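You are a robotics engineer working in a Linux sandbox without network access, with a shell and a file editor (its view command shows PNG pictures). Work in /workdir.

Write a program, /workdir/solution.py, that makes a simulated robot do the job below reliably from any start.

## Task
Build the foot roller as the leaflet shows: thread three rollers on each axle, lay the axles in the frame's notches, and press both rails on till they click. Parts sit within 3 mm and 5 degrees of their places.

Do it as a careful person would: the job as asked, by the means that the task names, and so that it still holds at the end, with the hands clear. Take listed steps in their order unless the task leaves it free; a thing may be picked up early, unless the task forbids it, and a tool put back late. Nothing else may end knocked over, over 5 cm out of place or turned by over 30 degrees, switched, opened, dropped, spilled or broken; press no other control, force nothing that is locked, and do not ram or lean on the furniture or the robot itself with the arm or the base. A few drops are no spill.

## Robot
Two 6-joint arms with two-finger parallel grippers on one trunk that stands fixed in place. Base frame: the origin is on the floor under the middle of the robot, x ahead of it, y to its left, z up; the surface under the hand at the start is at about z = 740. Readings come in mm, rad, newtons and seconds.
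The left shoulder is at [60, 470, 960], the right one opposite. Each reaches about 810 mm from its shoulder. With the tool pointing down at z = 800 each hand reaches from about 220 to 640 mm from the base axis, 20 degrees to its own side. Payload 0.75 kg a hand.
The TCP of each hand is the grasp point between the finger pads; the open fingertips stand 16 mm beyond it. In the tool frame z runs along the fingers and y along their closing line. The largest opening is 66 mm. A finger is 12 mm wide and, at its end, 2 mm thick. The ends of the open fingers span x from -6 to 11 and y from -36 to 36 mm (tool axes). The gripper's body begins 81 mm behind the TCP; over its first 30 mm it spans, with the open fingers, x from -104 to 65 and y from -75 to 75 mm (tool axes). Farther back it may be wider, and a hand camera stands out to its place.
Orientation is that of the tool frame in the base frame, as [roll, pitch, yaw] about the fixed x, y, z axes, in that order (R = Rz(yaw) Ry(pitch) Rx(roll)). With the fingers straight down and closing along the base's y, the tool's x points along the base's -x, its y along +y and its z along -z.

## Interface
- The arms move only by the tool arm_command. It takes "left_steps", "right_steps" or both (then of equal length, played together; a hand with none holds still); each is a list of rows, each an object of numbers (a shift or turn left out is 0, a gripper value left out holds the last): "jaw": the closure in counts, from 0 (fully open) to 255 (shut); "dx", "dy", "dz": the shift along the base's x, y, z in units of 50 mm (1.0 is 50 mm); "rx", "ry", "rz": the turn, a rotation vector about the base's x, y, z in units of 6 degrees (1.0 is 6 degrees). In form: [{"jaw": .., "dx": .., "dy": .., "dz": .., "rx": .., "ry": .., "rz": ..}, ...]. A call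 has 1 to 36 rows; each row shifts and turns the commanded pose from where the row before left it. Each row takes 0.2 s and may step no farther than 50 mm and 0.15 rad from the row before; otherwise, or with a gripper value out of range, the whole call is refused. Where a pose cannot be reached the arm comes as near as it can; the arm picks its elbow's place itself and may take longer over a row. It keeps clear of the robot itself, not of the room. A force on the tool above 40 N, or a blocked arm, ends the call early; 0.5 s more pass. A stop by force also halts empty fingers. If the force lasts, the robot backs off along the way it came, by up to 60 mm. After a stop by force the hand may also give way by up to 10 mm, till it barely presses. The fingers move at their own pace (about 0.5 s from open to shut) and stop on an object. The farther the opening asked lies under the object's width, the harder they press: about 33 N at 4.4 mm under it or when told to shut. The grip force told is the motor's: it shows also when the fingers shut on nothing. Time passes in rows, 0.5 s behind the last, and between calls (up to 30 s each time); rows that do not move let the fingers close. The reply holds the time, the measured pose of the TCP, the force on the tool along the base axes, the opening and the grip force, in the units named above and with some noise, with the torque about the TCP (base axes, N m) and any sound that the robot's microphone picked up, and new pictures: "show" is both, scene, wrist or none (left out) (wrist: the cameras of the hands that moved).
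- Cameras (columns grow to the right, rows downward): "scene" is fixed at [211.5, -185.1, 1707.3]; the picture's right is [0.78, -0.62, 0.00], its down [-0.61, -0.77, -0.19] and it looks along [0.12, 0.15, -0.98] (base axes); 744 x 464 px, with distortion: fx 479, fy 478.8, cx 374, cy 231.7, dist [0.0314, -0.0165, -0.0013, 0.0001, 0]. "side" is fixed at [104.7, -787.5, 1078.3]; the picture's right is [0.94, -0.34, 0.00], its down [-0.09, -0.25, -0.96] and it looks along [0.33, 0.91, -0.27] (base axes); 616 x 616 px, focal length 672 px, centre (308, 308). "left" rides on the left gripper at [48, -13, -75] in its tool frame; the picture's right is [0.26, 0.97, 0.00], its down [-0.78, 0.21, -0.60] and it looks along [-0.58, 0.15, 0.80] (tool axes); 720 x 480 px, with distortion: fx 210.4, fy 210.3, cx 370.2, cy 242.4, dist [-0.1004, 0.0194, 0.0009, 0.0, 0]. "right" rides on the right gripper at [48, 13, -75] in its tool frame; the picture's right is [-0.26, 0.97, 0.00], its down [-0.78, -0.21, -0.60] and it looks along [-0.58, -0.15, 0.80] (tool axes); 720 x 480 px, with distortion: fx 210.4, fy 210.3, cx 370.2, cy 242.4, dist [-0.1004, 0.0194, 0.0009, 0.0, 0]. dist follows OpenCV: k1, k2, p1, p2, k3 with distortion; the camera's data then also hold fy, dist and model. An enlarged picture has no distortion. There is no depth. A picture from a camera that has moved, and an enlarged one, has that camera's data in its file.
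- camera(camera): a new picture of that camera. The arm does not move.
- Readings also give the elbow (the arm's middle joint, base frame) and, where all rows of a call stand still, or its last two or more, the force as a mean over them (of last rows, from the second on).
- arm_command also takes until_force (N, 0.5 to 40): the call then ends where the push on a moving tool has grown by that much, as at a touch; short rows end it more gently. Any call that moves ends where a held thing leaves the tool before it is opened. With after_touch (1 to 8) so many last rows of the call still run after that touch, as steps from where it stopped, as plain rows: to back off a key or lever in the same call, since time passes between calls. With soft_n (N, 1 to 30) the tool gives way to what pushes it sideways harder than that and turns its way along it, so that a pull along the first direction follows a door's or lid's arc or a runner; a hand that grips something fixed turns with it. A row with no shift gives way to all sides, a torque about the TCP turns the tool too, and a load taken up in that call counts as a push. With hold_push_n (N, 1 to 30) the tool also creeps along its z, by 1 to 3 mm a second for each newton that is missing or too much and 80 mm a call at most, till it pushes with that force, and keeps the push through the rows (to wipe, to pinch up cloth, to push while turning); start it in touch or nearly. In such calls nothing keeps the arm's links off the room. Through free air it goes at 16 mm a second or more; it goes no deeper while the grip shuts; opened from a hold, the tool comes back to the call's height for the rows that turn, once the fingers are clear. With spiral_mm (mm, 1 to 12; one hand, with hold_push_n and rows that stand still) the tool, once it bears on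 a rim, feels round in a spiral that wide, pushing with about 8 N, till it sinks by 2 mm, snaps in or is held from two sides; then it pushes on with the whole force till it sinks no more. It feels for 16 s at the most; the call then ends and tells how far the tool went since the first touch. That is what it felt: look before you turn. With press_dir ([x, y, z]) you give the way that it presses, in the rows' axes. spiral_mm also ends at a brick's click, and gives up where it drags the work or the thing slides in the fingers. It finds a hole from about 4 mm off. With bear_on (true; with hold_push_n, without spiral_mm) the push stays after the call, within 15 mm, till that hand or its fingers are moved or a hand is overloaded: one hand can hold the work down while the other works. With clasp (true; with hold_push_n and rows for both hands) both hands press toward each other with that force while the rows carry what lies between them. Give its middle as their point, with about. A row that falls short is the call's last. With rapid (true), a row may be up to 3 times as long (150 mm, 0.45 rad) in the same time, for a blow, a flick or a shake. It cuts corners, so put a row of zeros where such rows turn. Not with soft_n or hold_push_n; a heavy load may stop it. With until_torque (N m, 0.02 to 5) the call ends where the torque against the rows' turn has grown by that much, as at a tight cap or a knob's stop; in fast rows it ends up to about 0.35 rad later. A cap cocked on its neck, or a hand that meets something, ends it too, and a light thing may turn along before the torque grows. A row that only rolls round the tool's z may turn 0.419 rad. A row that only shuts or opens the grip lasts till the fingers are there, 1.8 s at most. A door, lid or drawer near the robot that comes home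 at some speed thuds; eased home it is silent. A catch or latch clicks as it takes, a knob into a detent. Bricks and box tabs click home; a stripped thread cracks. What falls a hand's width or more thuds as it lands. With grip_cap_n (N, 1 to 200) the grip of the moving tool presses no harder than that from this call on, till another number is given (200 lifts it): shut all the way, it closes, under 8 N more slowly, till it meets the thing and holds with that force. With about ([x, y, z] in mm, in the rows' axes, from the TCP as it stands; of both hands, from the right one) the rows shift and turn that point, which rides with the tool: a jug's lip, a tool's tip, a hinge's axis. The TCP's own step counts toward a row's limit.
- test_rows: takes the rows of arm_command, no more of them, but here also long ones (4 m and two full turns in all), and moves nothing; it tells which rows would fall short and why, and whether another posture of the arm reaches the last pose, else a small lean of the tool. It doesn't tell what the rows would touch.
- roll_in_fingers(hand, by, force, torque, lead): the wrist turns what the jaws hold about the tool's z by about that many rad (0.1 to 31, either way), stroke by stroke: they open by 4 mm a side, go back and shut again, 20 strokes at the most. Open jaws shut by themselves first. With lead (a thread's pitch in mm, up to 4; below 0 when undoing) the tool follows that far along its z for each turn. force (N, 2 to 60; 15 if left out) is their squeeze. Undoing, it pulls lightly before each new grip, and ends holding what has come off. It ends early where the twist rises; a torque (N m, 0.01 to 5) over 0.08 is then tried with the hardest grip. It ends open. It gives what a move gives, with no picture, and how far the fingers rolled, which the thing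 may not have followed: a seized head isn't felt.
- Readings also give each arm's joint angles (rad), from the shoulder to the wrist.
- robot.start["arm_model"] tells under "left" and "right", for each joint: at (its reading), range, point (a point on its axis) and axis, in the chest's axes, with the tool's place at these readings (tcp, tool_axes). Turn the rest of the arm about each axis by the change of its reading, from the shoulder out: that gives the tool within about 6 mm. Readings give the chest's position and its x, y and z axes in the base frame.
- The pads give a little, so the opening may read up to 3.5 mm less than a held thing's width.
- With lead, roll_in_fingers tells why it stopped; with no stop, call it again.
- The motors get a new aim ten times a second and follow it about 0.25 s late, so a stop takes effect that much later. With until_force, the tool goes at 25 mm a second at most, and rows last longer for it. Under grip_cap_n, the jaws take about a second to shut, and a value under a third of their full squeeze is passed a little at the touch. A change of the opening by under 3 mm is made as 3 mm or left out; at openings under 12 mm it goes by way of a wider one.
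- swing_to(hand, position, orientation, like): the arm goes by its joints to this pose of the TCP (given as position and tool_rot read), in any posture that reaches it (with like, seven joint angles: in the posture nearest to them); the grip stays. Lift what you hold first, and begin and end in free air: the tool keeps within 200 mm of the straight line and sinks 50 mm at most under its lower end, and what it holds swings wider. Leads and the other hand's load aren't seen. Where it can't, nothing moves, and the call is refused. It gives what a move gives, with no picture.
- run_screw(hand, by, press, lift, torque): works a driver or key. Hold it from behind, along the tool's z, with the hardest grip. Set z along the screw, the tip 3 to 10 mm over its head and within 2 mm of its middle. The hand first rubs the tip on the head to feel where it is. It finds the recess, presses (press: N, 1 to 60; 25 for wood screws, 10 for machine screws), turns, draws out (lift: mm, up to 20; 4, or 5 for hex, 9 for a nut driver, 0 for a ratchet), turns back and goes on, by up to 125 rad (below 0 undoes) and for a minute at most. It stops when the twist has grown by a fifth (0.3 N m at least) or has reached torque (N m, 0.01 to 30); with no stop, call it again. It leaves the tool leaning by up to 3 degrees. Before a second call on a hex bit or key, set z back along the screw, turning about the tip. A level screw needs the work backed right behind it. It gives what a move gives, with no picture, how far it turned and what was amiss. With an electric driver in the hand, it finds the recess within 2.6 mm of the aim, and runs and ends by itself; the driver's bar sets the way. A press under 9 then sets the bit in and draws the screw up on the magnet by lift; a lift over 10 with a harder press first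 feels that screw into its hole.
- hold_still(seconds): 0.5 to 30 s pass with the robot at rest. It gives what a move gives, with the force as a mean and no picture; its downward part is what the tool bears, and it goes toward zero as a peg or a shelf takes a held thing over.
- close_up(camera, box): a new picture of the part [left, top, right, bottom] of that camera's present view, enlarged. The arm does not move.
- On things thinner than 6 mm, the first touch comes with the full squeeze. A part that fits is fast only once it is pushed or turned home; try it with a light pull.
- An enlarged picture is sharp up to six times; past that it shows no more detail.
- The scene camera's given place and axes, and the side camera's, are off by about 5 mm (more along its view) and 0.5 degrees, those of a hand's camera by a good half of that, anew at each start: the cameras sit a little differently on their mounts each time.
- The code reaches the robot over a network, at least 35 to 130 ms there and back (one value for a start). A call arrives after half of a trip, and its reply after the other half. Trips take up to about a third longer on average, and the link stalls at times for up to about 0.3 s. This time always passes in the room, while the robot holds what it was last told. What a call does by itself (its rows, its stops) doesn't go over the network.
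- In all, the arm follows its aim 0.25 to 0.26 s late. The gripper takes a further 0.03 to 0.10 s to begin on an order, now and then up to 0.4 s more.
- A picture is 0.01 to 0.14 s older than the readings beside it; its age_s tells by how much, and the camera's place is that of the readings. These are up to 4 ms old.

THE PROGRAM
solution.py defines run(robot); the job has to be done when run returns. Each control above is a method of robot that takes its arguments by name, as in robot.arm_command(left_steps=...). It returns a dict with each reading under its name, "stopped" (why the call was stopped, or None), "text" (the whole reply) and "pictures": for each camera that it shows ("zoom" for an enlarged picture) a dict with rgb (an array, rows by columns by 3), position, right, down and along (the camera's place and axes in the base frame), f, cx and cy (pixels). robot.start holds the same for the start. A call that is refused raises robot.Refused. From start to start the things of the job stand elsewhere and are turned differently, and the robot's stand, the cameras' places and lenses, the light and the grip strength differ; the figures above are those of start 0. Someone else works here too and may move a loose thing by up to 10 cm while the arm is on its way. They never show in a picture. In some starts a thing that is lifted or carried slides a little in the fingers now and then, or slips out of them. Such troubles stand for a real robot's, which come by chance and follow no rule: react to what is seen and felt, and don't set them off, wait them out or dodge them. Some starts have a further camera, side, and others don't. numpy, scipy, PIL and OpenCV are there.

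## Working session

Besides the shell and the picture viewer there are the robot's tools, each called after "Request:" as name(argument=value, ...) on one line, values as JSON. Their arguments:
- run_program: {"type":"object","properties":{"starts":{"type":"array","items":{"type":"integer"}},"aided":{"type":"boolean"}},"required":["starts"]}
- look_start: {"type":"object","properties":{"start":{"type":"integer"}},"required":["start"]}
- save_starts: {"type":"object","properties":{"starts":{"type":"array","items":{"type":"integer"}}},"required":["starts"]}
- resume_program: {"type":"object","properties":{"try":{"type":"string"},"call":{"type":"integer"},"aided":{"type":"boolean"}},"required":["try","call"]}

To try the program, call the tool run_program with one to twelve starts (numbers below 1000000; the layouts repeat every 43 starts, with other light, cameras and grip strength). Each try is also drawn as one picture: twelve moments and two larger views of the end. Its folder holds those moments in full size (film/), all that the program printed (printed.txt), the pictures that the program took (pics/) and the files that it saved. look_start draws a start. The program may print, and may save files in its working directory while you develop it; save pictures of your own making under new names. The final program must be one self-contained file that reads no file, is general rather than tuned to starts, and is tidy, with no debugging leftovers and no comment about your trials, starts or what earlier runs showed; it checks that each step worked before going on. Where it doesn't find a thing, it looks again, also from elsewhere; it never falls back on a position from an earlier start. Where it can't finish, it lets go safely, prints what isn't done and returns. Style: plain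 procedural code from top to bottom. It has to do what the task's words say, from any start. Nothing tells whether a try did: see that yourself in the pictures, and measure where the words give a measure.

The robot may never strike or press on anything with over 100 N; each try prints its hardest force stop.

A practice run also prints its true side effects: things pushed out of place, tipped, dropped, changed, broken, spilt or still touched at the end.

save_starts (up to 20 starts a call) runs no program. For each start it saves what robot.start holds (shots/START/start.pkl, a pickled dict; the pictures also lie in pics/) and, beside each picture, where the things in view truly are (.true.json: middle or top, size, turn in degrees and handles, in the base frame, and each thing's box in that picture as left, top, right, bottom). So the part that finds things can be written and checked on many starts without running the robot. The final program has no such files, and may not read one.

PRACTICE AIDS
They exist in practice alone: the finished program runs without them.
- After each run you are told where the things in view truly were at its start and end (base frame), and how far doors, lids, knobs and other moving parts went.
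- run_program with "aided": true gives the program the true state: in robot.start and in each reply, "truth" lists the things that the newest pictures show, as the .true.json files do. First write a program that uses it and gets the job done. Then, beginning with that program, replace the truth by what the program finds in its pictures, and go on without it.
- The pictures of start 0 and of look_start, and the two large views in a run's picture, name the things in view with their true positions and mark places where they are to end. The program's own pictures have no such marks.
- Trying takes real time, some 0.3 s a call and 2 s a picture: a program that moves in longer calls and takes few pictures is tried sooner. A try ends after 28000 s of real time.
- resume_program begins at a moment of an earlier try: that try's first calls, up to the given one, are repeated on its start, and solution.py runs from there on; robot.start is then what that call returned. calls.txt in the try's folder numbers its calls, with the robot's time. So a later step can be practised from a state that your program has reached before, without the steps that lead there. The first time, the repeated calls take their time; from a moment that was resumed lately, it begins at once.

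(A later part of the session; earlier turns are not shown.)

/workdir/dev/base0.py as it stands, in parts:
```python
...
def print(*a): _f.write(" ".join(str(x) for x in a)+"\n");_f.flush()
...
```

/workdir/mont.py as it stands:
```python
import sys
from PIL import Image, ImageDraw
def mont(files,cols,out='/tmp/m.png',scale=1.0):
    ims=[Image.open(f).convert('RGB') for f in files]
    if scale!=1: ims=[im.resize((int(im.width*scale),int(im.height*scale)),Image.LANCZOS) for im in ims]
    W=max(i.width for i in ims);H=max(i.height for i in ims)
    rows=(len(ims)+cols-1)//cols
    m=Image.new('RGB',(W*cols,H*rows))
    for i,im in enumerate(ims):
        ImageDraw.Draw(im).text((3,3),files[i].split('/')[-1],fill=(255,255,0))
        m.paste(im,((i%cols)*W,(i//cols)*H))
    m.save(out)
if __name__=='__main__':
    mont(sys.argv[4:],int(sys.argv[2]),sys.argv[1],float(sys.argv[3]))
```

Request:
run_program(starts=[2152,2209,2256,2303,2348,2394,2438,2484,2528,2575,2620])

```text
start 2152: the program ran to its end; ended at 1031 s after 830 calls; force stops 0; side effects: none; picture: runs/038_start2152/film.png
truly, at the start (base frame, mm): roller frame middle [509.0, -47.0, 766.0], turned -99.0 degrees; roller axle middle [470.0, -181.0, 762.0], turned -90.0 degrees; ribbed roller middle [402.0, 275.0, 768.0], turned -90.0 degrees; knobbly roller middle [402.0, 205.0, 768.0], turned -90.0 degrees; ribbed roller middle [480.0, 275.0, 768.0], turned -90.0 degrees; roller axle middle [470.0, -220.0, 762.0], turned -90.0 degrees; knobbly roller middle [480.0, 205.0, 768.0], turned -90.0 degrees; smooth roller middle [558.0, 275.0, 768.0], turned -90.0 degrees; knobbly roller middle [480.0, 135.0, 768.0], turned -90.0 degrees; roller axle middle [470.0, -257.0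, 762.0], turned -90.0 degrees; ribbed roller middle [558.0, 205.0, 768.0], turned -90.0 degrees; knobbly roller middle [558.0, 135.0, 768.0], turned -90.0 degrees; ribbed roller middle [402.0, 135.0, 768.0], turned -90.0 degrees; keeper rail middle [288.0, 53.0, 747.0], turned -87.0 degrees; keeper rail middle [377.0, -54.0, 747.0], turned -86.0 degrees; scrap tray middle [490.0, 430.0, 755.0], turned -88.0 degrees
truly, at the end (base frame, mm): roller frame middle [432.0, -34.0, 766.0], turned -102.0 degrees; roller axle middle [433.0, -34.0, 779.0], turned 78.0 degrees; ribbed roller middle [375.0, -78.0, 778.0], turned -102.0 degrees; knobbly roller middle [445.0, 19.0, 778.0], turned -102.0 degrees; ribbed roller middle [490.0, 9.0, 778.0], turned -102.0 degrees; roller axle middle [421.0, -88.0, 779.0], turned -102.0 degrees; knobbly roller middle [420.0, -87.0, 778.0], turned -102.0 degrees; smooth roller middle [433.0, -34.0, 778.0], turned -102.0 degrees; knobbly roller middle [388.0, -25.0, 778.0], turned -102.0 degrees; roller axle middle [445.0, 19.0, 779.0], turned -102.0 degrees; ribbed roller middle [467.0, -97.0, 778.0], turned -102.0 degrees; knobbly roller middle [478.0, -44.0, 778.0], turned -102.0 degrees; ribbed roller middle [399.0, 29.0, 778.0], turned -102.0 degrees; keeper rail middle [509.0, -51.0, 792.0], turned -102.0 degrees; keeper rail middle [355.0, -17.0, 792.0], turned -102.0 degrees; star knob middle [385.0, -445.0, 750.0], turned 90.0 degrees
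Trouble: the axle slipped out of the fingers
The foot roller is built.

start 2209: the program ran to its end; ended at 895 s after 725 calls; force stops 0; side effects: none; picture: runs/038_start2209/film.png
truly, at the start (base frame, mm): roller frame middle [455.0, -96.0, 766.0], turned -100.0 degrees; roller axle middle [420.0, -231.0, 762.0], turned -90.0 degrees; ribbed roller middle [352.0, 225.0, 768.0], turned -90.0 degrees; knobbly roller middle [352.0, 155.0, 768.0], turned -90.0 degrees; ribbed roller middle [430.0, 225.0, 768.0], turned -90.0 degrees; roller axle middle [420.0, -271.0, 762.0], turned -90.0 degrees; knobbly roller middle [430.0, 155.0, 768.0], turned -90.0 degrees; smooth roller middle [508.0, 225.0, 768.0], turned -90.0 degrees; knobbly roller middle [430.0, 85.0, 768.0], turned -90.0 degrees; roller axle middle [420.0, -307.0, 762.0], turned -90.0 degrees; ribbed roller middle [508.0, 155.0, 768.0], turned -90.0 degrees; knobbly roller middle [508.0, 85.0, 768.0], turned -90.0 degrees; ribbed roller middle [352.0, 85.0, 768.0], turned -90.0 degrees; keeper rail middle [277.0, -144.0, 747.0], turned 86.0 degrees; keeper rail middle [324.0, -78.0, 747.0], turned -89.0 degrees; scrap tray middle [440.0, 380.0, 755.0], turned -88.0 degrees
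truly, at the end (base frame, mm): roller frame middle [455.0, -95.0, 766.0], turned -100.0 degrees; roller axle middle [454.0, -96.0, 779.0], turned -100.0 degrees; ribbed roller middle [400.0, -141.0, 778.0], turned -100.0 degrees; knobbly roller middle [464.0, -41.0, 778.0], turned -100.0 degrees; ribbed roller middle [510.0, -49.0, 778.0], turned -100.0 degrees; roller axle middle [445.0, -149.0, 779.0], turned -100.0 degrees; knobbly roller middle [445.0, -149.0, 778.0], turned -100.0 degrees; smooth roller middle [456.0, -96.0, 778.0], turned -100.0 degrees; knobbly roller middle [410.0, -88.0, 778.0], turned -100.0 degrees; roller axle middle [464.0, -41.0, 779.0], turned -100.0 degrees; ribbed roller middle [491.0, -157.0, 778.0], turned -100.0 degrees; knobbly roller middle [501.0, -104.0, 778.0], turned -100.0 degrees; ribbed roller middle [419.0, -33.0, 778.0], turned -100.0 degrees; keeper rail middle [533.0, -109.0, 792.0], turned 80.0 degrees; keeper rail middle [377.0, -82.0, 792.0], turned -100.0 degrees; star knob middle [335.0, -495.0, 750.0], turned 90.0 degrees
The foot roller is built.

start 2256: the program ran to its end; ended at 915 s after 699 calls; force stops 0; side effects: none; picture: runs/038_start2256/film.png
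truly, at the start (base frame, mm): roller frame middle [499.0, -16.0, 766.0], turned -93.0 degrees; roller axle middle [470.0, -181.0, 762.0], turned -90.0 degrees; ribbed roller middle [402.0, 275.0, 768.0], turned -90.0 degrees; knobbly roller middle [402.0, 205.0, 768.0], turned -90.0 degrees; ribbed roller middle [480.0, 275.0, 768.0], turned -90.0 degrees; roller axle middle [470.0, -221.0, 762.0], turned -90.0 degrees; knobbly roller middle [480.0, 205.0, 768.0], turned -90.0 degrees; smooth roller middle [558.0, 275.0, 768.0], turned -90.0 degrees; knobbly roller middle [480.0, 135.0, 768.0], turned -90.0 degrees; roller axle middle [470.0, -257.0, 762.0], turned -90.0 degrees; ribbed roller middle [558.0, 205.0, 768.0], turned -90.0 degrees; knobbly roller middle [558.0, 135.0, 768.0], turned -90.0 degrees; ribbed roller middle [402.0, 135.0, 768.0], turned -90.0 degrees; keeper rail middle [329.0, -179.0, 747.0], turned 90.0 degrees; keeper rail middle [383.0, -37.0, 747.0], turned -91.0 degrees; scrap tray middle [490.0, 430.0, 755.0], turned -88.0 degrees
truly, at the end (base frame, mm): roller frame middle [466.0, -49.0, 766.0], turned -92.0 degrees; roller axle middle [466.0, -49.0, 779.0], turned -92.0 degrees; ribbed roller middle [419.0, -102.0, 778.0], turned -92.0 degrees; knobbly roller middle [467.0, 5.0, 778.0], turned -92.0 degrees; ribbed roller middle [513.0, 4.0, 778.0], turned -92.0 degrees; roller axle middle [463.0, -104.0, 779.0], turned -92.0 degrees; knobbly roller middle [465.0, -104.0, 778.0], turned -92.0 degrees; smooth roller middle [466.0, -49.0, 778.0], turned -92.0 degrees; knobbly roller middle [420.0, -48.0, 778.0], turned -92.0 degrees; roller axle middle [468.0, 5.0, 779.0], turned -92.0 degrees; ribbed roller middle [511.0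, -105.0, 778.0], turned -92.0 degrees; knobbly roller middle [513.0, -50.0, 778.0], turned -92.0 degrees; ribbed roller middle [421.0, 7.0, 778.0], turned -92.0 degrees; keeper rail middle [544.0, -51.0, 792.0], turned 88.0 degrees; keeper rail middle [387.0, -47.0, 792.0], turned -92.0 degrees; star knob middle [385.0, -445.0, 750.0], turned 90.0 degrees
The foot roller is built.

start 2303: the program ran to its end; ended at 992 s after 763 calls; force stops 0; side effects: none; picture: runs/038_start2303/film.png
truly, at the start (base frame, mm): roller frame middle [499.0, -26.0, 766.0], turned -86.0 degrees; roller axle middle [470.0, -181.0, 762.0], turned -90.0 degrees; ribbed roller middle [402.0, 275.0, 768.0], turned -90.0 degrees; knobbly roller middle [402.0, 205.0, 768.0], turned -90.0 degrees; ribbed roller middle [480.0, 275.0, 768.0], turned -90.0 degrees; roller axle middle [470.0, -221.0, 762.0], turned -90.0 degrees; knobbly roller middle [480.0, 205.0, 768.0], turned -90.0 degrees; smooth roller middle [558.0, 275.0, 768.0], turned -90.0 degrees; knobbly roller middle [480.0, 135.0, 768.0], turned -90.0 degrees; roller axle middle [470.0, -257.0, 762.0], turned -90.0 degrees; ribbed roller middle [558.0, 205.0, 768.0], turned -90.0 degrees; knobbly roller middle [558.0, 135.0, 768.0], turned -90.0 degrees; ribbed roller middle [402.0, 135.0, 768.0], turned -90.0 degrees; keeper rail middle [306.0, 16.0, 747.0], turned 80.0 degrees; keeper rail middle [362.0, -21.0, 747.0], turned -93.0 degrees; scrap tray middle [490.0, 430.0, 755.0], turned -88.0 degrees
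truly, at the end (base frame, mm): roller frame middle [453.0, -56.0, 766.0], turned -86.0 degrees; roller axle middle [451.0, -55.0, 779.0], turned -86.0 degrees; ribbed roller middle [409.0, -114.0, 778.0], turned -86.0 degrees; knobbly roller middle [450.0, -1.0, 778.0], turned -86.0 degrees; ribbed roller middle [496.0, 2.0, 778.0], turned -86.0 degrees; roller axle middle [455.0, -111.0, 779.0], turned -86.0 degrees; knobbly roller middle [456.0, -110.0, 778.0], turned -86.0 degrees; smooth roller middle [452.0, -55.0, 778.0], turned -86.0 degrees; knobbly roller middle [406.0, -59.0, 778.0], turned -86.0 degrees; roller axle middle [450.0, -1.0, 779.0], turned 94.0 degrees; ribbed roller middle [502.0, -107.0, 778.0], turned -86.0 degrees; knobbly roller middle [498.0, -52.0, 778.0], turned -86.0 degrees; ribbed roller middle [404.0, -4.0, 778.0], turned -86.0 degrees; keeper rail middle [531.0, -50.0, 792.0], turned 94.0 degrees; keeper rail middle [374.0, -61.0, 792.0], turned -86.0 degrees; star knob middle [385.0, -445.0, 750.0], turned 90.0 degrees
The foot roller is built.

start 2348: the program ran to its end; ended at 897 s after 684 calls; force stops 0; side effects: none; picture: runs/038_start2348/film.png
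truly, at the start (base frame, mm): roller frame middle [465.0, -80.0, 766.0], turned -90.0 degrees; roller axle middle [420.0, -231.0, 762.0], turned -90.0 degrees; ribbed roller middle [352.0, 225.0, 768.0], turned -90.0 degrees; knobbly roller middle [352.0, 155.0, 768.0], turned -90.0 degrees; ribbed roller middle [430.0, 225.0, 768.0], turned -90.0 degrees; roller axle middle [420.0, -271.0, 762.0], turned -90.0 degrees; knobbly roller middle [430.0, 155.0, 768.0], turned -90.0 degrees; smooth roller middle [508.0, 225.0, 768.0], turned -90.0 degrees; knobbly roller middle [430.0, 85.0, 768.0], turned -90.0 degrees; roller axle middle [420.0, -307.0, 762.0], turned -90.0 degrees; ribbed roller middle [508.0, 155.0, 768.0], turned -90.0 degrees; knobbly roller middle [508.0, 85.0, 768.0], turned -90.0 degrees; ribbed roller middle [352.0, 85.0, 768.0], turned -90.0 degrees; keeper rail middle [255.0, 4.0, 747.0], turned 80.0 degrees; keeper rail middle [318.0, -149.0, 747.0], turned -91.0 degrees; scrap tray middle [440.0, 380.0, 755.0], turned -88.0 degrees
truly, at the end (base frame, mm): roller frame middle [445.0, -98.0, 766.0], turned -89.0 degrees; roller axle middle [446.0, -98.0, 779.0], turned 92.0 degrees; ribbed roller middle [399.0, -155.0, 778.0], turned -88.0 degrees; knobbly roller middle [444.0, -44.0, 778.0], turned -89.0 degrees; ribbed roller middle [490.0, -43.0, 778.0], turned -89.0 degrees; roller axle middle [445.0, -153.0, 779.0], turned -88.0 degrees; knobbly roller middle [445.0, -153.0, 778.0], turned -88.0 degrees; smooth roller middle [446.0, -98.0, 778.0], turned -88.0 degrees; knobbly roller middle [400.0, -100.0, 778.0], turned -88.0 degrees; roller axle middle [444.0, -44.0, 779.0], turned -89.0 degrees; ribbed roller middle [492.0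, -152.0, 778.0], turned -88.0 degrees; knobbly roller middle [492.0, -97.0, 778.0], turned -88.0 degrees; ribbed roller middle [398.0, -45.0, 778.0], turned -89.0 degrees; keeper rail middle [524.0, -96.0, 792.0], turned -89.0 degrees; keeper rail middle [366.0, -100.0, 792.0], turned -89.0 degrees; star knob middle [335.0, -495.0, 750.0], turned 90.0 degrees
The foot roller is built.

start 2394: the program ran to its end; ended at 951 s after 735 calls; force stops 0; side effects: none; picture: runs/038_start2394/film.png
truly, at the start (base frame, mm): roller frame middle [491.0, -36.0, 766.0], turned -100.0 degrees; roller axle middle [470.0, -181.0, 762.0], turned -90.0 degrees; ribbed roller middle [402.0, 275.0, 768.0], turned -90.0 degrees; knobbly roller middle [402.0, 205.0, 768.0], turned -90.0 degrees; ribbed roller middle [480.0, 275.0, 768.0], turned -90.0 degrees; roller axle middle [470.0, -221.0, 762.0], turned -90.0 degrees; knobbly roller middle [480.0, 205.0, 768.0], turned -90.0 degrees; smooth roller middle [558.0, 275.0, 768.0], turned -90.0 degrees; knobbly roller middle [480.0, 135.0, 768.0], turned -90.0 degrees; roller axle middle [470.0, -257.0, 762.0], turned -90.0 degrees; ribbed roller middle [558.0, 205.0, 768.0], turned -90.0 degrees; knobbly roller middle [558.0, 135.0, 768.0], turned -90.0 degrees; ribbed roller middle [402.0, 135.0, 768.0], turned -90.0 degrees; keeper rail middle [312.0, 112.0, 747.0], turned 110.0 degrees; keeper rail middle [387.0, -291.0, 747.0], turned -9.0 degrees
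truly, at the end (base frame, mm): roller frame middle [398.0, -41.0, 766.0], turned -103.0 degrees; roller axle middle [398.0, -41.0, 779.0], turned -103.0 degrees; ribbed roller middle [341.0, -85.0, 778.0], turned -103.0 degrees; knobbly roller middle [411.0, 11.0, 778.0], turned -103.0 degrees; ribbed roller middle [456.0, 1.0, 778.0], turned -103.0 degrees; roller axle middle [386.0, -95.0, 779.0], turned -103.0 degrees; knobbly roller middle [386.0, -95.0, 778.0], turned -103.0 degrees; smooth roller middle [397.0, -41.0, 778.0], turned -103.0 degrees; knobbly roller middle [353.0, -31.0, 778.0], turned -103.0 degrees; roller axle middle [411.0, 11.0, 779.0], turned 77.0 degrees; ribbed roller middle [431.0, -105.0, 778.0], turned -103.0 degrees; knobbly roller middle [442.0, -52.0, 778.0], turned -103.0 degrees; ribbed roller middle [367.0, 22.0, 778.0], turned -103.0 degrees; keeper rail middle [321.0, -24.0, 792.0], turned 77.0 degrees; keeper rail middle [475.0, -59.0, 792.0], turned 77.0 degrees; star knob middle [385.0, -445.0, 750.0], turned 90.0 degrees
The foot roller is built.

start 2438: the program ran to its end; ended at 1003 s after 766 calls; force stops 0; side effects: none; picture: runs/038_start2438/film.png
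truly, at the start (base frame, mm): roller frame middle [531.0, -33.0, 766.0], turned -93.0 degrees; roller axle middle [470.0, -181.0, 762.0], turned -90.0 degrees; ribbed roller middle [402.0, 275.0, 768.0], turned -90.0 degrees; knobbly roller middle [402.0, 205.0, 768.0], turned -90.0 degrees; ribbed roller middle [480.0, 275.0, 768.0], turned -90.0 degrees; roller axle middle [470.0, -221.0, 762.0], turned -90.0 degrees; knobbly roller middle [480.0, 205.0, 768.0], turned -90.0 degrees; smooth roller middle [558.0, 275.0, 768.0], turned -90.0 degrees; knobbly roller middle [480.0, 135.0, 768.0], turned -90.0 degrees; roller axle middle [470.0, -257.0, 762.0], turned -90.0 degrees; ribbed roller middle [558.0, 205.0, 768.0], turned -90.0 degrees; knobbly roller middle [558.0, 135.0, 768.0], turned -90.0 degrees; ribbed roller middle [402.0, 135.0, 768.0], turned -90.0 degrees; keeper rail middle [306.0, 46.0, 747.0], turned 83.0 degrees; keeper rail middle [348.0, -171.0, 747.0], turned 53.0 degrees; scrap tray middle [490.0, 430.0, 755.0], turned -88.0 degrees
truly, at the end (base frame, mm): roller frame middle [461.0, -59.0, 766.0], turned -93.0 degrees; roller axle middle [461.0, -59.0, 779.0], turned -93.0 degrees; ribbed roller middle [414.0, -111.0, 778.0], turned -93.0 degrees; knobbly roller middle [462.0, -4.0, 778.0], turned -93.0 degrees; ribbed roller middle [510.0, -6.0, 778.0], turned -93.0 degrees; roller axle middle [461.0, -114.0, 779.0], turned 87.0 degrees; knobbly roller middle [460.0, -114.0, 778.0], turned -93.0 degrees; smooth roller middle [462.0, -59.0, 778.0], turned -93.0 degrees; knobbly roller middle [416.0, -57.0, 778.0], turned -93.0 degrees; roller axle middle [464.0, -4.0, 779.0], turned -93.0 degrees; ribbed roller middle [506.0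, -116.0, 778.0], turned -93.0 degrees; knobbly roller middle [508.0, -61.0, 778.0], turned -93.0 degrees; ribbed roller middle [416.0, -2.0, 778.0], turned -93.0 degrees; keeper rail middle [540.0, -63.0, 792.0], turned 87.0 degrees; keeper rail middle [382.0, -56.0, 792.0], turned 87.0 degrees; star knob middle [385.0, -445.0, 750.0], turned 90.0 degrees
The foot roller is built.

start 2484: the program ran to its end; ended at 971 s after 726 calls; force stops 0; side effects: none; picture: runs/038_start2484/film.png
truly, at the start (base frame, mm): roller frame middle [454.0, -69.0, 766.0], turned -91.0 degrees; roller axle middle [420.0, -231.0, 762.0], turned -90.0 degrees; ribbed roller middle [352.0, 225.0, 768.0], turned -90.0 degrees; knobbly roller middle [352.0, 155.0, 768.0], turned -90.0 degrees; ribbed roller middle [430.0, 225.0, 768.0], turned -90.0 degrees; roller axle middle [420.0, -270.0, 762.0], turned -90.0 degrees; knobbly roller middle [430.0, 155.0, 768.0], turned -90.0 degrees; smooth roller middle [508.0, 225.0, 768.0], turned -90.0 degrees; knobbly roller middle [430.0, 85.0, 768.0], turned -90.0 degrees; roller axle middle [420.0, -307.0, 762.0], turned -90.0 degrees; ribbed roller middle [508.0, 155.0, 768.0], turned -90.0 degrees; knobbly roller middle [508.0, 85.0, 768.0], turned -90.0 degrees; ribbed roller middle [352.0, 85.0, 768.0], turned -90.0 degrees; keeper rail middle [252.0, -138.0, 747.0], turned -84.0 degrees; keeper rail middle [321.0, -107.0, 747.0], turned -89.0 degrees; scrap tray middle [440.0, 380.0, 755.0], turned -88.0 degrees
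truly, at the end (base frame, mm): roller frame middle [432.0, -89.0, 766.0], turned -88.0 degrees; roller axle middle [434.0, -89.0, 779.0], turned -88.0 degrees; ribbed roller middle [388.0, -145.0, 778.0], turned -88.0 degrees; knobbly roller middle [430.0, -34.0, 778.0], turned -88.0 degrees; ribbed roller middle [476.0, -32.0, 778.0], turned -88.0 degrees; roller axle middle [433.0, -143.0, 779.0], turned 92.0 degrees; knobbly roller middle [434.0, -143.0, 778.0], turned -88.0 degrees; smooth roller middle [434.0, -89.0, 778.0], turned -88.0 degrees; knobbly roller middle [387.0, -91.0, 778.0], turned -88.0 degrees; roller axle middle [430.0, -34.0, 779.0], turned 92.0 degrees; ribbed roller middle [480.0, -141.0, 778.0], turned -88.0 degrees; knobbly roller middle [480.0, -87.0, 778.0], turned -88.0 degrees; ribbed roller middle [384.0, -36.0, 778.0], turned -88.0 degrees; keeper rail middle [511.0, -86.0, 792.0], turned -88.0 degrees; keeper rail middle [353.0, -92.0, 792.0], turned -88.0 degrees; star knob middle [335.0, -495.0, 750.0], turned 90.0 degrees
The foot roller is built.

start 2528: the program ran to its end; ended at 979 s after 798 calls; force stops 0; side effects: none; picture: runs/038_start2528/film.png
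truly, at the start (base frame, mm): roller frame middle [475.0, -38.0, 766.0], turned -101.0 degrees; roller axle middle [470.0, -181.0, 762.0], turned -90.0 degrees; ribbed roller middle [402.0, 275.0, 768.0], turned -90.0 degrees; knobbly roller middle [402.0, 205.0, 768.0], turned -90.0 degrees; ribbed roller middle [480.0, 275.0, 768.0], turned -90.0 degrees; roller axle middle [470.0, -221.0, 762.0], turned -90.0 degrees; knobbly roller middle [480.0, 205.0, 768.0], turned -90.0 degrees; smooth roller middle [558.0, 275.0, 768.0], turned -90.0 degrees; knobbly roller middle [480.0, 135.0, 768.0], turned -90.0 degrees; roller axle middle [470.0, -257.0, 762.0], turned -90.0 degrees; ribbed roller middle [558.0, 205.0, 768.0], turned -90.0 degrees; knobbly roller middle [558.0, 135.0, 768.0], turned -90.0 degrees; ribbed roller middle [402.0, 135.0, 768.0], turned -90.0 degrees; keeper rail middle [331.0, -66.0, 747.0], turned -91.0 degrees; keeper rail middle [270.0, 69.0, 747.0], turned 83.0 degrees; scrap tray middle [490.0, 430.0, 755.0], turned -88.0 degrees
truly, at the end (base frame, mm): roller frame middle [407.0, -38.0, 766.0], turned -104.0 degrees; roller axle middle [408.0, -38.0, 779.0], turned -104.0 degrees; ribbed roller middle [348.0, -80.0, 778.0], turned -104.0 degrees; knobbly roller middle [422.0, 15.0, 778.0], turned -104.0 degrees; ribbed roller middle [467.0, 4.0, 778.0], turned -104.0 degrees; roller axle middle [394.0, -91.0, 779.0], turned -104.0 degrees; knobbly roller middle [393.0, -91.0, 778.0], turned -104.0 degrees; smooth roller middle [408.0, -38.0, 778.0], turned -104.0 degrees; knobbly roller middle [364.0, -27.0, 778.0], turned -104.0 degrees; roller axle middle [421.0, 15.0, 779.0], turned 76.0 degrees; ribbed roller middle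 [439.0, -103.0, 778.0], turned -104.0 degrees; knobbly roller middle [453.0, -50.0, 778.0], turned -104.0 degrees; ribbed roller middle [378.0, 27.0, 778.0], turned -104.0 degrees; keeper rail middle [331.0, -19.0, 792.0], turned -104.0 degrees; keeper rail middle [484.0, -58.0, 792.0], turned 76.0 degrees; star knob middle [385.0, -445.0, 750.0], turned 90.0 degrees
The foot roller is built.

start 2575: the program ran to its end; ended at 989 s after 737 calls; force stops 0; side effects: none; picture: runs/038_start2575/film.png
truly, at the start (base frame, mm): roller frame middle [516.0, -47.0, 766.0], turned -91.0 degrees; roller axle middle [470.0, -181.0, 762.0], turned -90.0 degrees; ribbed roller middle [402.0, 275.0, 768.0], turned -90.0 degrees; knobbly roller middle [402.0, 205.0, 768.0], turned -90.0 degrees; ribbed roller middle [480.0, 275.0, 768.0], turned -90.0 degrees; roller axle middle [470.0, -220.0, 762.0], turned -90.0 degrees; knobbly roller middle [480.0, 205.0, 768.0], turned -90.0 degrees; smooth roller middle [558.0, 275.0, 768.0], turned -90.0 degrees; knobbly roller middle [480.0, 135.0, 768.0], turned -90.0 degrees; roller axle middle [470.0, -257.0, 762.0], turned -90.0 degrees; ribbed roller middle [558.0, 205.0, 768.0], turned -90.0 degrees; knobbly roller middle [558.0, 135.0, 768.0], turned -90.0 degrees; ribbed roller middle [402.0, 135.0, 768.0], turned -90.0 degrees; keeper rail middle [352.0, 313.0, 747.0], turned 90.0 degrees; keeper rail middle [350.0, -33.0, 747.0], turned -92.0 degrees; scrap tray middle [490.0, 430.0, 755.0], turned -88.0 degrees
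truly, at the end (base frame, mm): roller frame middle [398.0, -55.0, 766.0], turned -94.0 degrees; roller axle middle [399.0, -55.0, 779.0], turned -94.0 degrees; ribbed roller middle [348.0, -107.0, 778.0], turned -94.0 degrees; knobbly roller middle [401.0, -1.0, 778.0], turned -94.0 degrees; ribbed roller middle [447.0, -4.0, 778.0], turned -94.0 degrees; roller axle middle [395.0, -110.0, 779.0], turned -94.0 degrees; knobbly roller middle [394.0, -110.0, 778.0], turned -94.0 degrees; smooth roller middle [398.0, -55.0, 778.0], turned -94.0 degrees; knobbly roller middle [352.0, -52.0, 778.0], turned -94.0 degrees; roller axle middle [403.0, -1.0, 779.0], turned -94.0 degrees; ribbed roller middle [440.0, -114.0, 778.0], turned -94.0 degrees; knobbly roller middle [444.0, -58.0, 778.0], turned -94.0 degrees; ribbed roller middle [355.0, 2.0, 778.0], turned -94.0 degrees; keeper rail middle [476.0, -61.0, 792.0], turned 86.0 degrees; keeper rail middle [319.0, -50.0, 792.0], turned -94.0 degrees; star knob middle [385.0, -445.0, 750.0], turned 90.0 degrees
Trouble: the ribbed is no longer where it was
Trouble: the frame is no longer where it was
The foot roller is built.

start 2620: the program ran to its end; ended at 970 s after 721 calls; force stops 0; side effects: none; picture: runs/038_start2620/film.png
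truly, at the start (base frame, mm): roller frame middle [463.0, -83.0, 766.0], turned -95.0 degrees; roller axle middle [420.0, -231.0, 762.0], turned -90.0 degrees; ribbed roller middle [352.0, 225.0, 768.0], turned -90.0 degrees; knobbly roller middle [352.0, 155.0, 768.0], turned -90.0 degrees; ribbed roller middle [430.0, 225.0, 768.0], turned -90.0 degrees; roller axle middle [420.0, -271.0, 762.0], turned -90.0 degrees; knobbly roller middle [430.0, 155.0, 768.0], turned -90.0 degrees; smooth roller middle [508.0, 225.0, 768.0], turned -90.0 degrees; knobbly roller middle [430.0, 85.0, 768.0], turned -90.0 degrees; roller axle middle [420.0, -307.0, 762.0], turned -90.0 degrees; ribbed roller middle [508.0, 155.0, 768.0], turned -90.0 degrees; knobbly roller middle [508.0, 85.0, 768.0], turned -90.0 degrees; ribbed roller middle [352.0, 85.0, 768.0], turned -90.0 degrees; keeper rail middle [249.0, -196.0, 747.0], turned -90.0 degrees; keeper rail middle [301.0, -106.0, 747.0], turned -95.0 degrees; scrap tray middle [440.0, 380.0, 755.0], turned -88.0 degrees
truly, at the end (base frame, mm): roller frame middle [463.0, -83.0, 766.0], turned -95.0 degrees; roller axle middle [463.0, -83.0, 779.0], turned -95.0 degrees; ribbed roller middle [413.0, -133.0, 778.0], turned -95.0 degrees; knobbly roller middle [467.0, -28.0, 778.0], turned -95.0 degrees; ribbed roller middle [513.0, -31.0, 778.0], turned -95.0 degrees; roller axle middle [459.0, -137.0, 779.0], turned -95.0 degrees; knobbly roller middle [459.0, -137.0, 778.0], turned -95.0 degrees; smooth roller middle [463.0, -83.0, 778.0], turned -95.0 degrees; knobbly roller middle [417.0, -79.0, 778.0], turned -95.0 degrees; roller axle middle [466.0, -27.0, 779.0], turned -95.0 degrees; ribbed roller middle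 [505.0, -141.0, 778.0], turned -95.0 degrees; knobbly roller middle [509.0, -87.0, 778.0], turned -95.0 degrees; ribbed roller middle [421.0, -24.0, 778.0], turned -95.0 degrees; keeper rail middle [541.0, -89.0, 792.0], turned -95.0 degrees; keeper rail middle [384.0, -76.0, 792.0], turned -95.0 degrees; star knob middle [335.0, -495.0, 750.0], turned 90.0 degrees
The foot roller is built.
```

```bash
cd /workdir && cat > /tmp/chk38.py <<'EOF'
import numpy as np
# start: frame(x,y,yaw), axles, ribbed, knobbly, smooth, rails
D={
2152:((432,-34,-102),[(433,-34),(421,-88),(445,19)],[(375,-78),(490,9),(467,-97),(399,29)],[(445,19),(420,-87),(388,-25),(478,-44)],[(433,-34)],[(509,-51),(355,-17)]),
2209:((455,-95,-100),[(454,-96),(445,-149),(464,-41)],[(400,-141),(510,-49),(491,-157),(419,-33)],[(464,-41),(445,-149),(410,-88),(501,-104)],[(456,-96)],[(533,-109),(377,-82)]),
2256:((466,-49,-92),[(466,-49),(463,-104),(468,5)],[(419,-102),(513,4),(511,-105),(421,7)],[(467,5),(465,-104),(420,-48),(513,-50)],[(466,-49)],[(544,-51),(387,-47)]),
2303:((453,-56,-86),[(451,-55),(455,-111),(450,-1)],[(409,-114),(496,2),(502,-107),(404,-4)],[(450,-1),(456,-110),(406,-59),(498,-52)],[(452,-55)],[(531,-50),(374,-61)]),
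2348:((445,-98,-89),[(446,-98),(445,-153),(444,-44)],[(399,-155),(490,-43),(492,-152),(398,-45)],[(444,-44),(445,-153),(400,-100),(492,-97)],[(446,-98)],[(524,-96),(366,-100)]),
2394:((398,-41,-103),[(398,-41),(386,-95),(411,11)],[(341,-85),(456,1),(431,-105),(367,22)],[(411,11),(386,-95),(353,-31),(442,-52)],[(397,-41)],[(321,-24),(475,-59)]),
2438:((461,-59,-93),[(461,-59),(461,-114),(464,-4)],[(414,-111),(510,-6),(506,-116),(416,-2)],[(462,-4),(460,-114),(416,-57),(508,-61)],[(462,-59)],[(540,-63),(382,-56)]),
2484:((432,-89,-88),[(434,-89),(433,-143),(430,-34)],[(388,-145),(476,-32),(480,-141),(384,-36)],[(430,-34),(434,-143),(387,-91),(480,-87)],[(434,-89)],[(511,-86),(353,-92)]),
2528:((407,-38,-104),[(408,-38),(394,-91),(421,15)],[(348,-80),(467,4),(439,-103),(378,27)],[(422,15),(393,-91),(364,-27),(453,-50)],[(408,-38)],[(331,-19),(484,-58)]),
2575:((398,-55,-94),[(399,-55),(395,-110),(403,-1)],[(348,-107),(447,-4),(440,-114),(355,2)],[(401,-1),(394,-110),(352,-52),(444,-58)],[(398,-55)],[(476,-61),(319,-50)]),
2620:((463,-83,-95),[(463,-83),(459,-137),(466,-27)],[(413,-133),(513,-31),(505,-141),(421,-24)],[(467,-28),(459,-137),(417,-79),(509,-87)],[(463,-83)],[(541,-89),(384,-76)]),
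}
P=54.5
want=[[(0,0),(0,P),(0,-P)],[(s*46,t*P) for s in(1,-1) for t in(1,-1)],[(0,P),(0,-P),(46,0),(-46,0)],[(0,0)],[(79,0),(-79,0)]]
for s,(f,*parts) in D.items():
    a=np.radians(f[2]+90);R=np.array([[np.cos(a),np.sin(a)],[-np.sin(a),np.cos(a)]])
    out=[]
    for name,got,w in zip(['axle','ribbed','knobbly','smooth','rail'],parts,want):
        q=(np.array(got)-f[:2])@R.T
        d=np.linalg.norm(q[:,None]-np.array(w)[None],axis=2)
        assert len(set(d.argmin(1)))==len(w)
        out.append(f'{name} {d.min(1).max():.1f}')
    print(s,*out,sep='  ')
EOF
python3 /tmp/chk38.py; grep -nE "^(NOTCH|PITCH|AXLE_PITCH|RAIL_|ROLLER_)[A-Z_]* *=" solution.py | head -12
for s in 2152 2575; do echo == $s; cat runs/038_start$s/printed.txt; done; ls runs/038_start2152/film; md5sum solution.py
```

```text
2152  axle 1.7  ribbed 1.8  knobbly 1.7  smooth 1.0  rail 0.6
2209  axle 1.4  ribbed 0.4  knobbly 1.2  smooth 1.4  rail 0.7
2256  axle 1.2  ribbed 0.9  knobbly 1.2  smooth 0.0  rail 1.2
2303  axle 2.2  ribbed 2.0  knobbly 1.2  smooth 1.4  rail 0.9
2348  axle 1.1  ribbed 2.0  knobbly 1.6  smooth 1.0  rail 0.6
2394  axle 1.3  ribbed 1.6  knobbly 1.3  smooth 1.0  rail 0.8
2438  axle 2.9  ribbed 1.9  knobbly 1.9  smooth 1.0  rail 1.1
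2484  axle 2.0  ribbed 0.9  knobbly 2.1  smooth 2.0  rail 0.2
2528  axle 1.0  ribbed 2.6  knobbly 1.8  smooth 1.0  rail 1.0
2575  axle 1.3  ribbed 1.4  knobbly 0.9  smooth 0.0  rail 0.9
2620  axle 2.4  ribbed 1.8  knobbly 1.0  smooth 0.0  rail 1.1
== 2152
Trouble: the axle slipped out of the fingers
The foot roller is built.
== 2575
Trouble: the ribbed is no longer where it was
Trouble: the frame is no longer where it was
The foot roller is built.
00_0s.png
01_37s.png
02_85s.png
03_123s.png
04_174s.png
05_240s.png
06_373s.png
07_518s.png
08_644s.png
09_753s.png
10_915s.png
11_1031s.png
d1d85459b0027292918f62f2697ef687  solution.py
```

```bash
cd /workdir && python3 - <<'EOF'
import glob
from mont import mont
fs=[sorted(glob.glob(d+'/film/*.png'))[-1] for d in sorted(glob.glob('runs/038_*'))]
from PIL import Image
print(Image.open(fs[0]).size,len(fs))
w=Image.open(fs[0]).size[0]
mont(fs,4,'/tmp/end38.png',min(1.0,480/w))
EOF
```

```text
(640, 400) 11
```

View /tmp/end38.png

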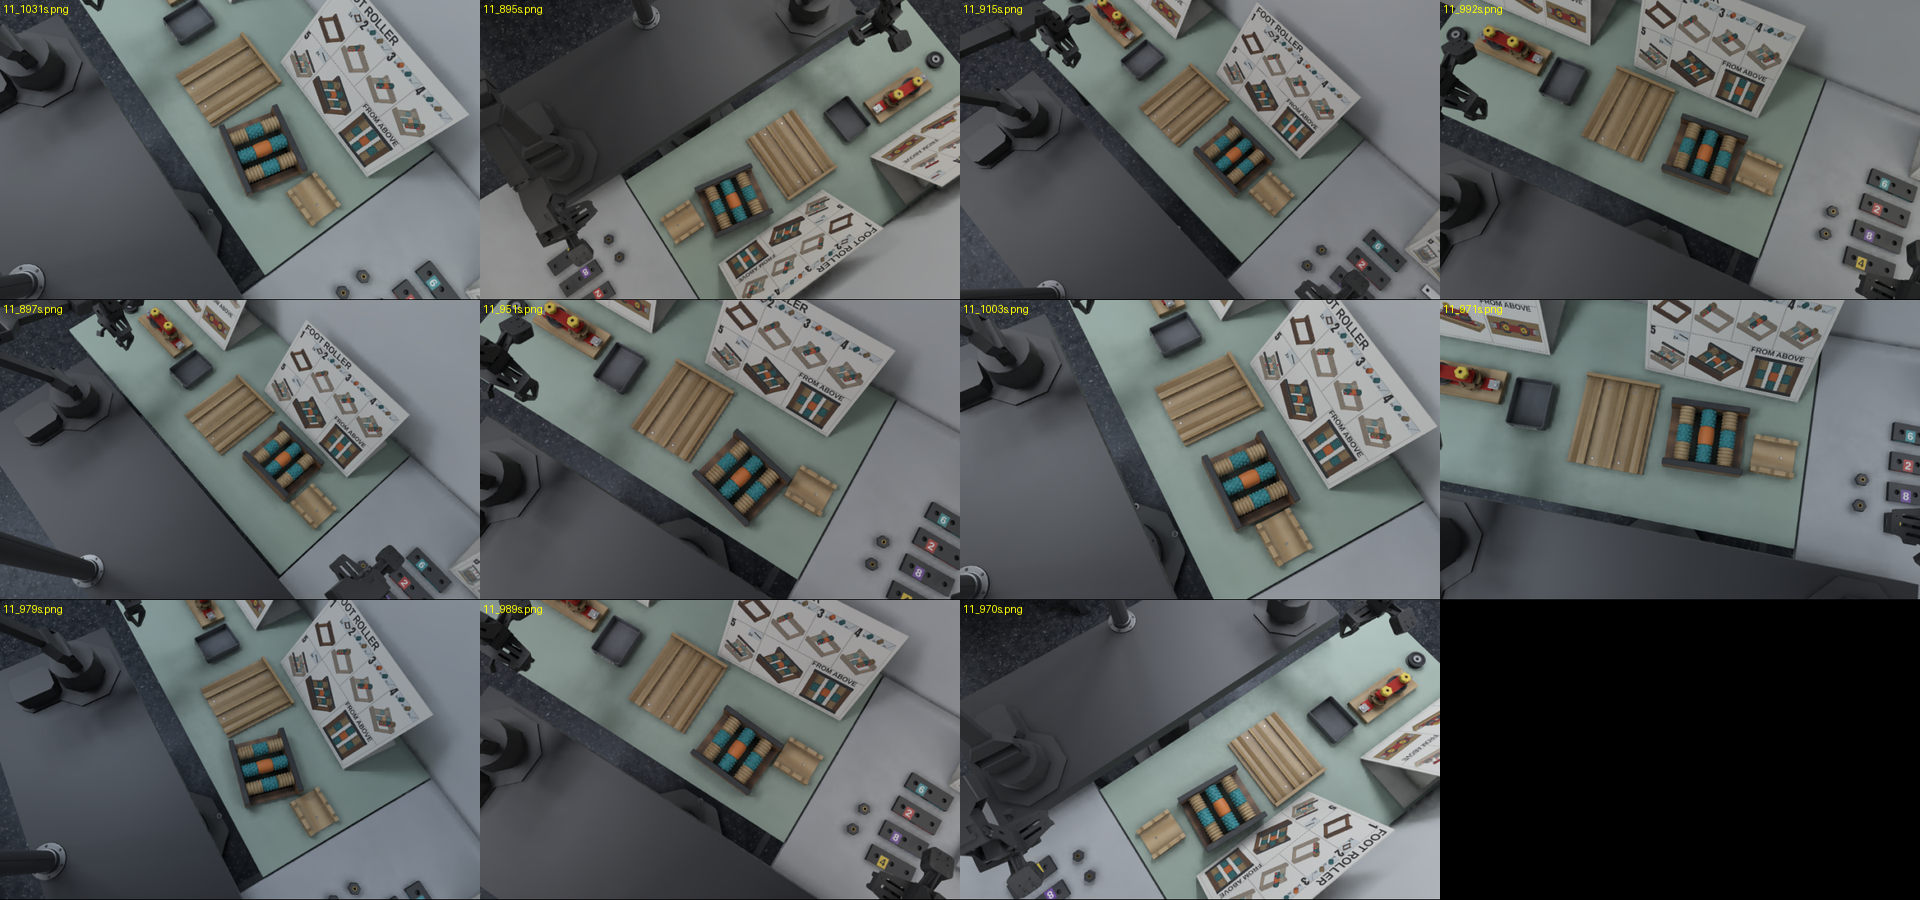

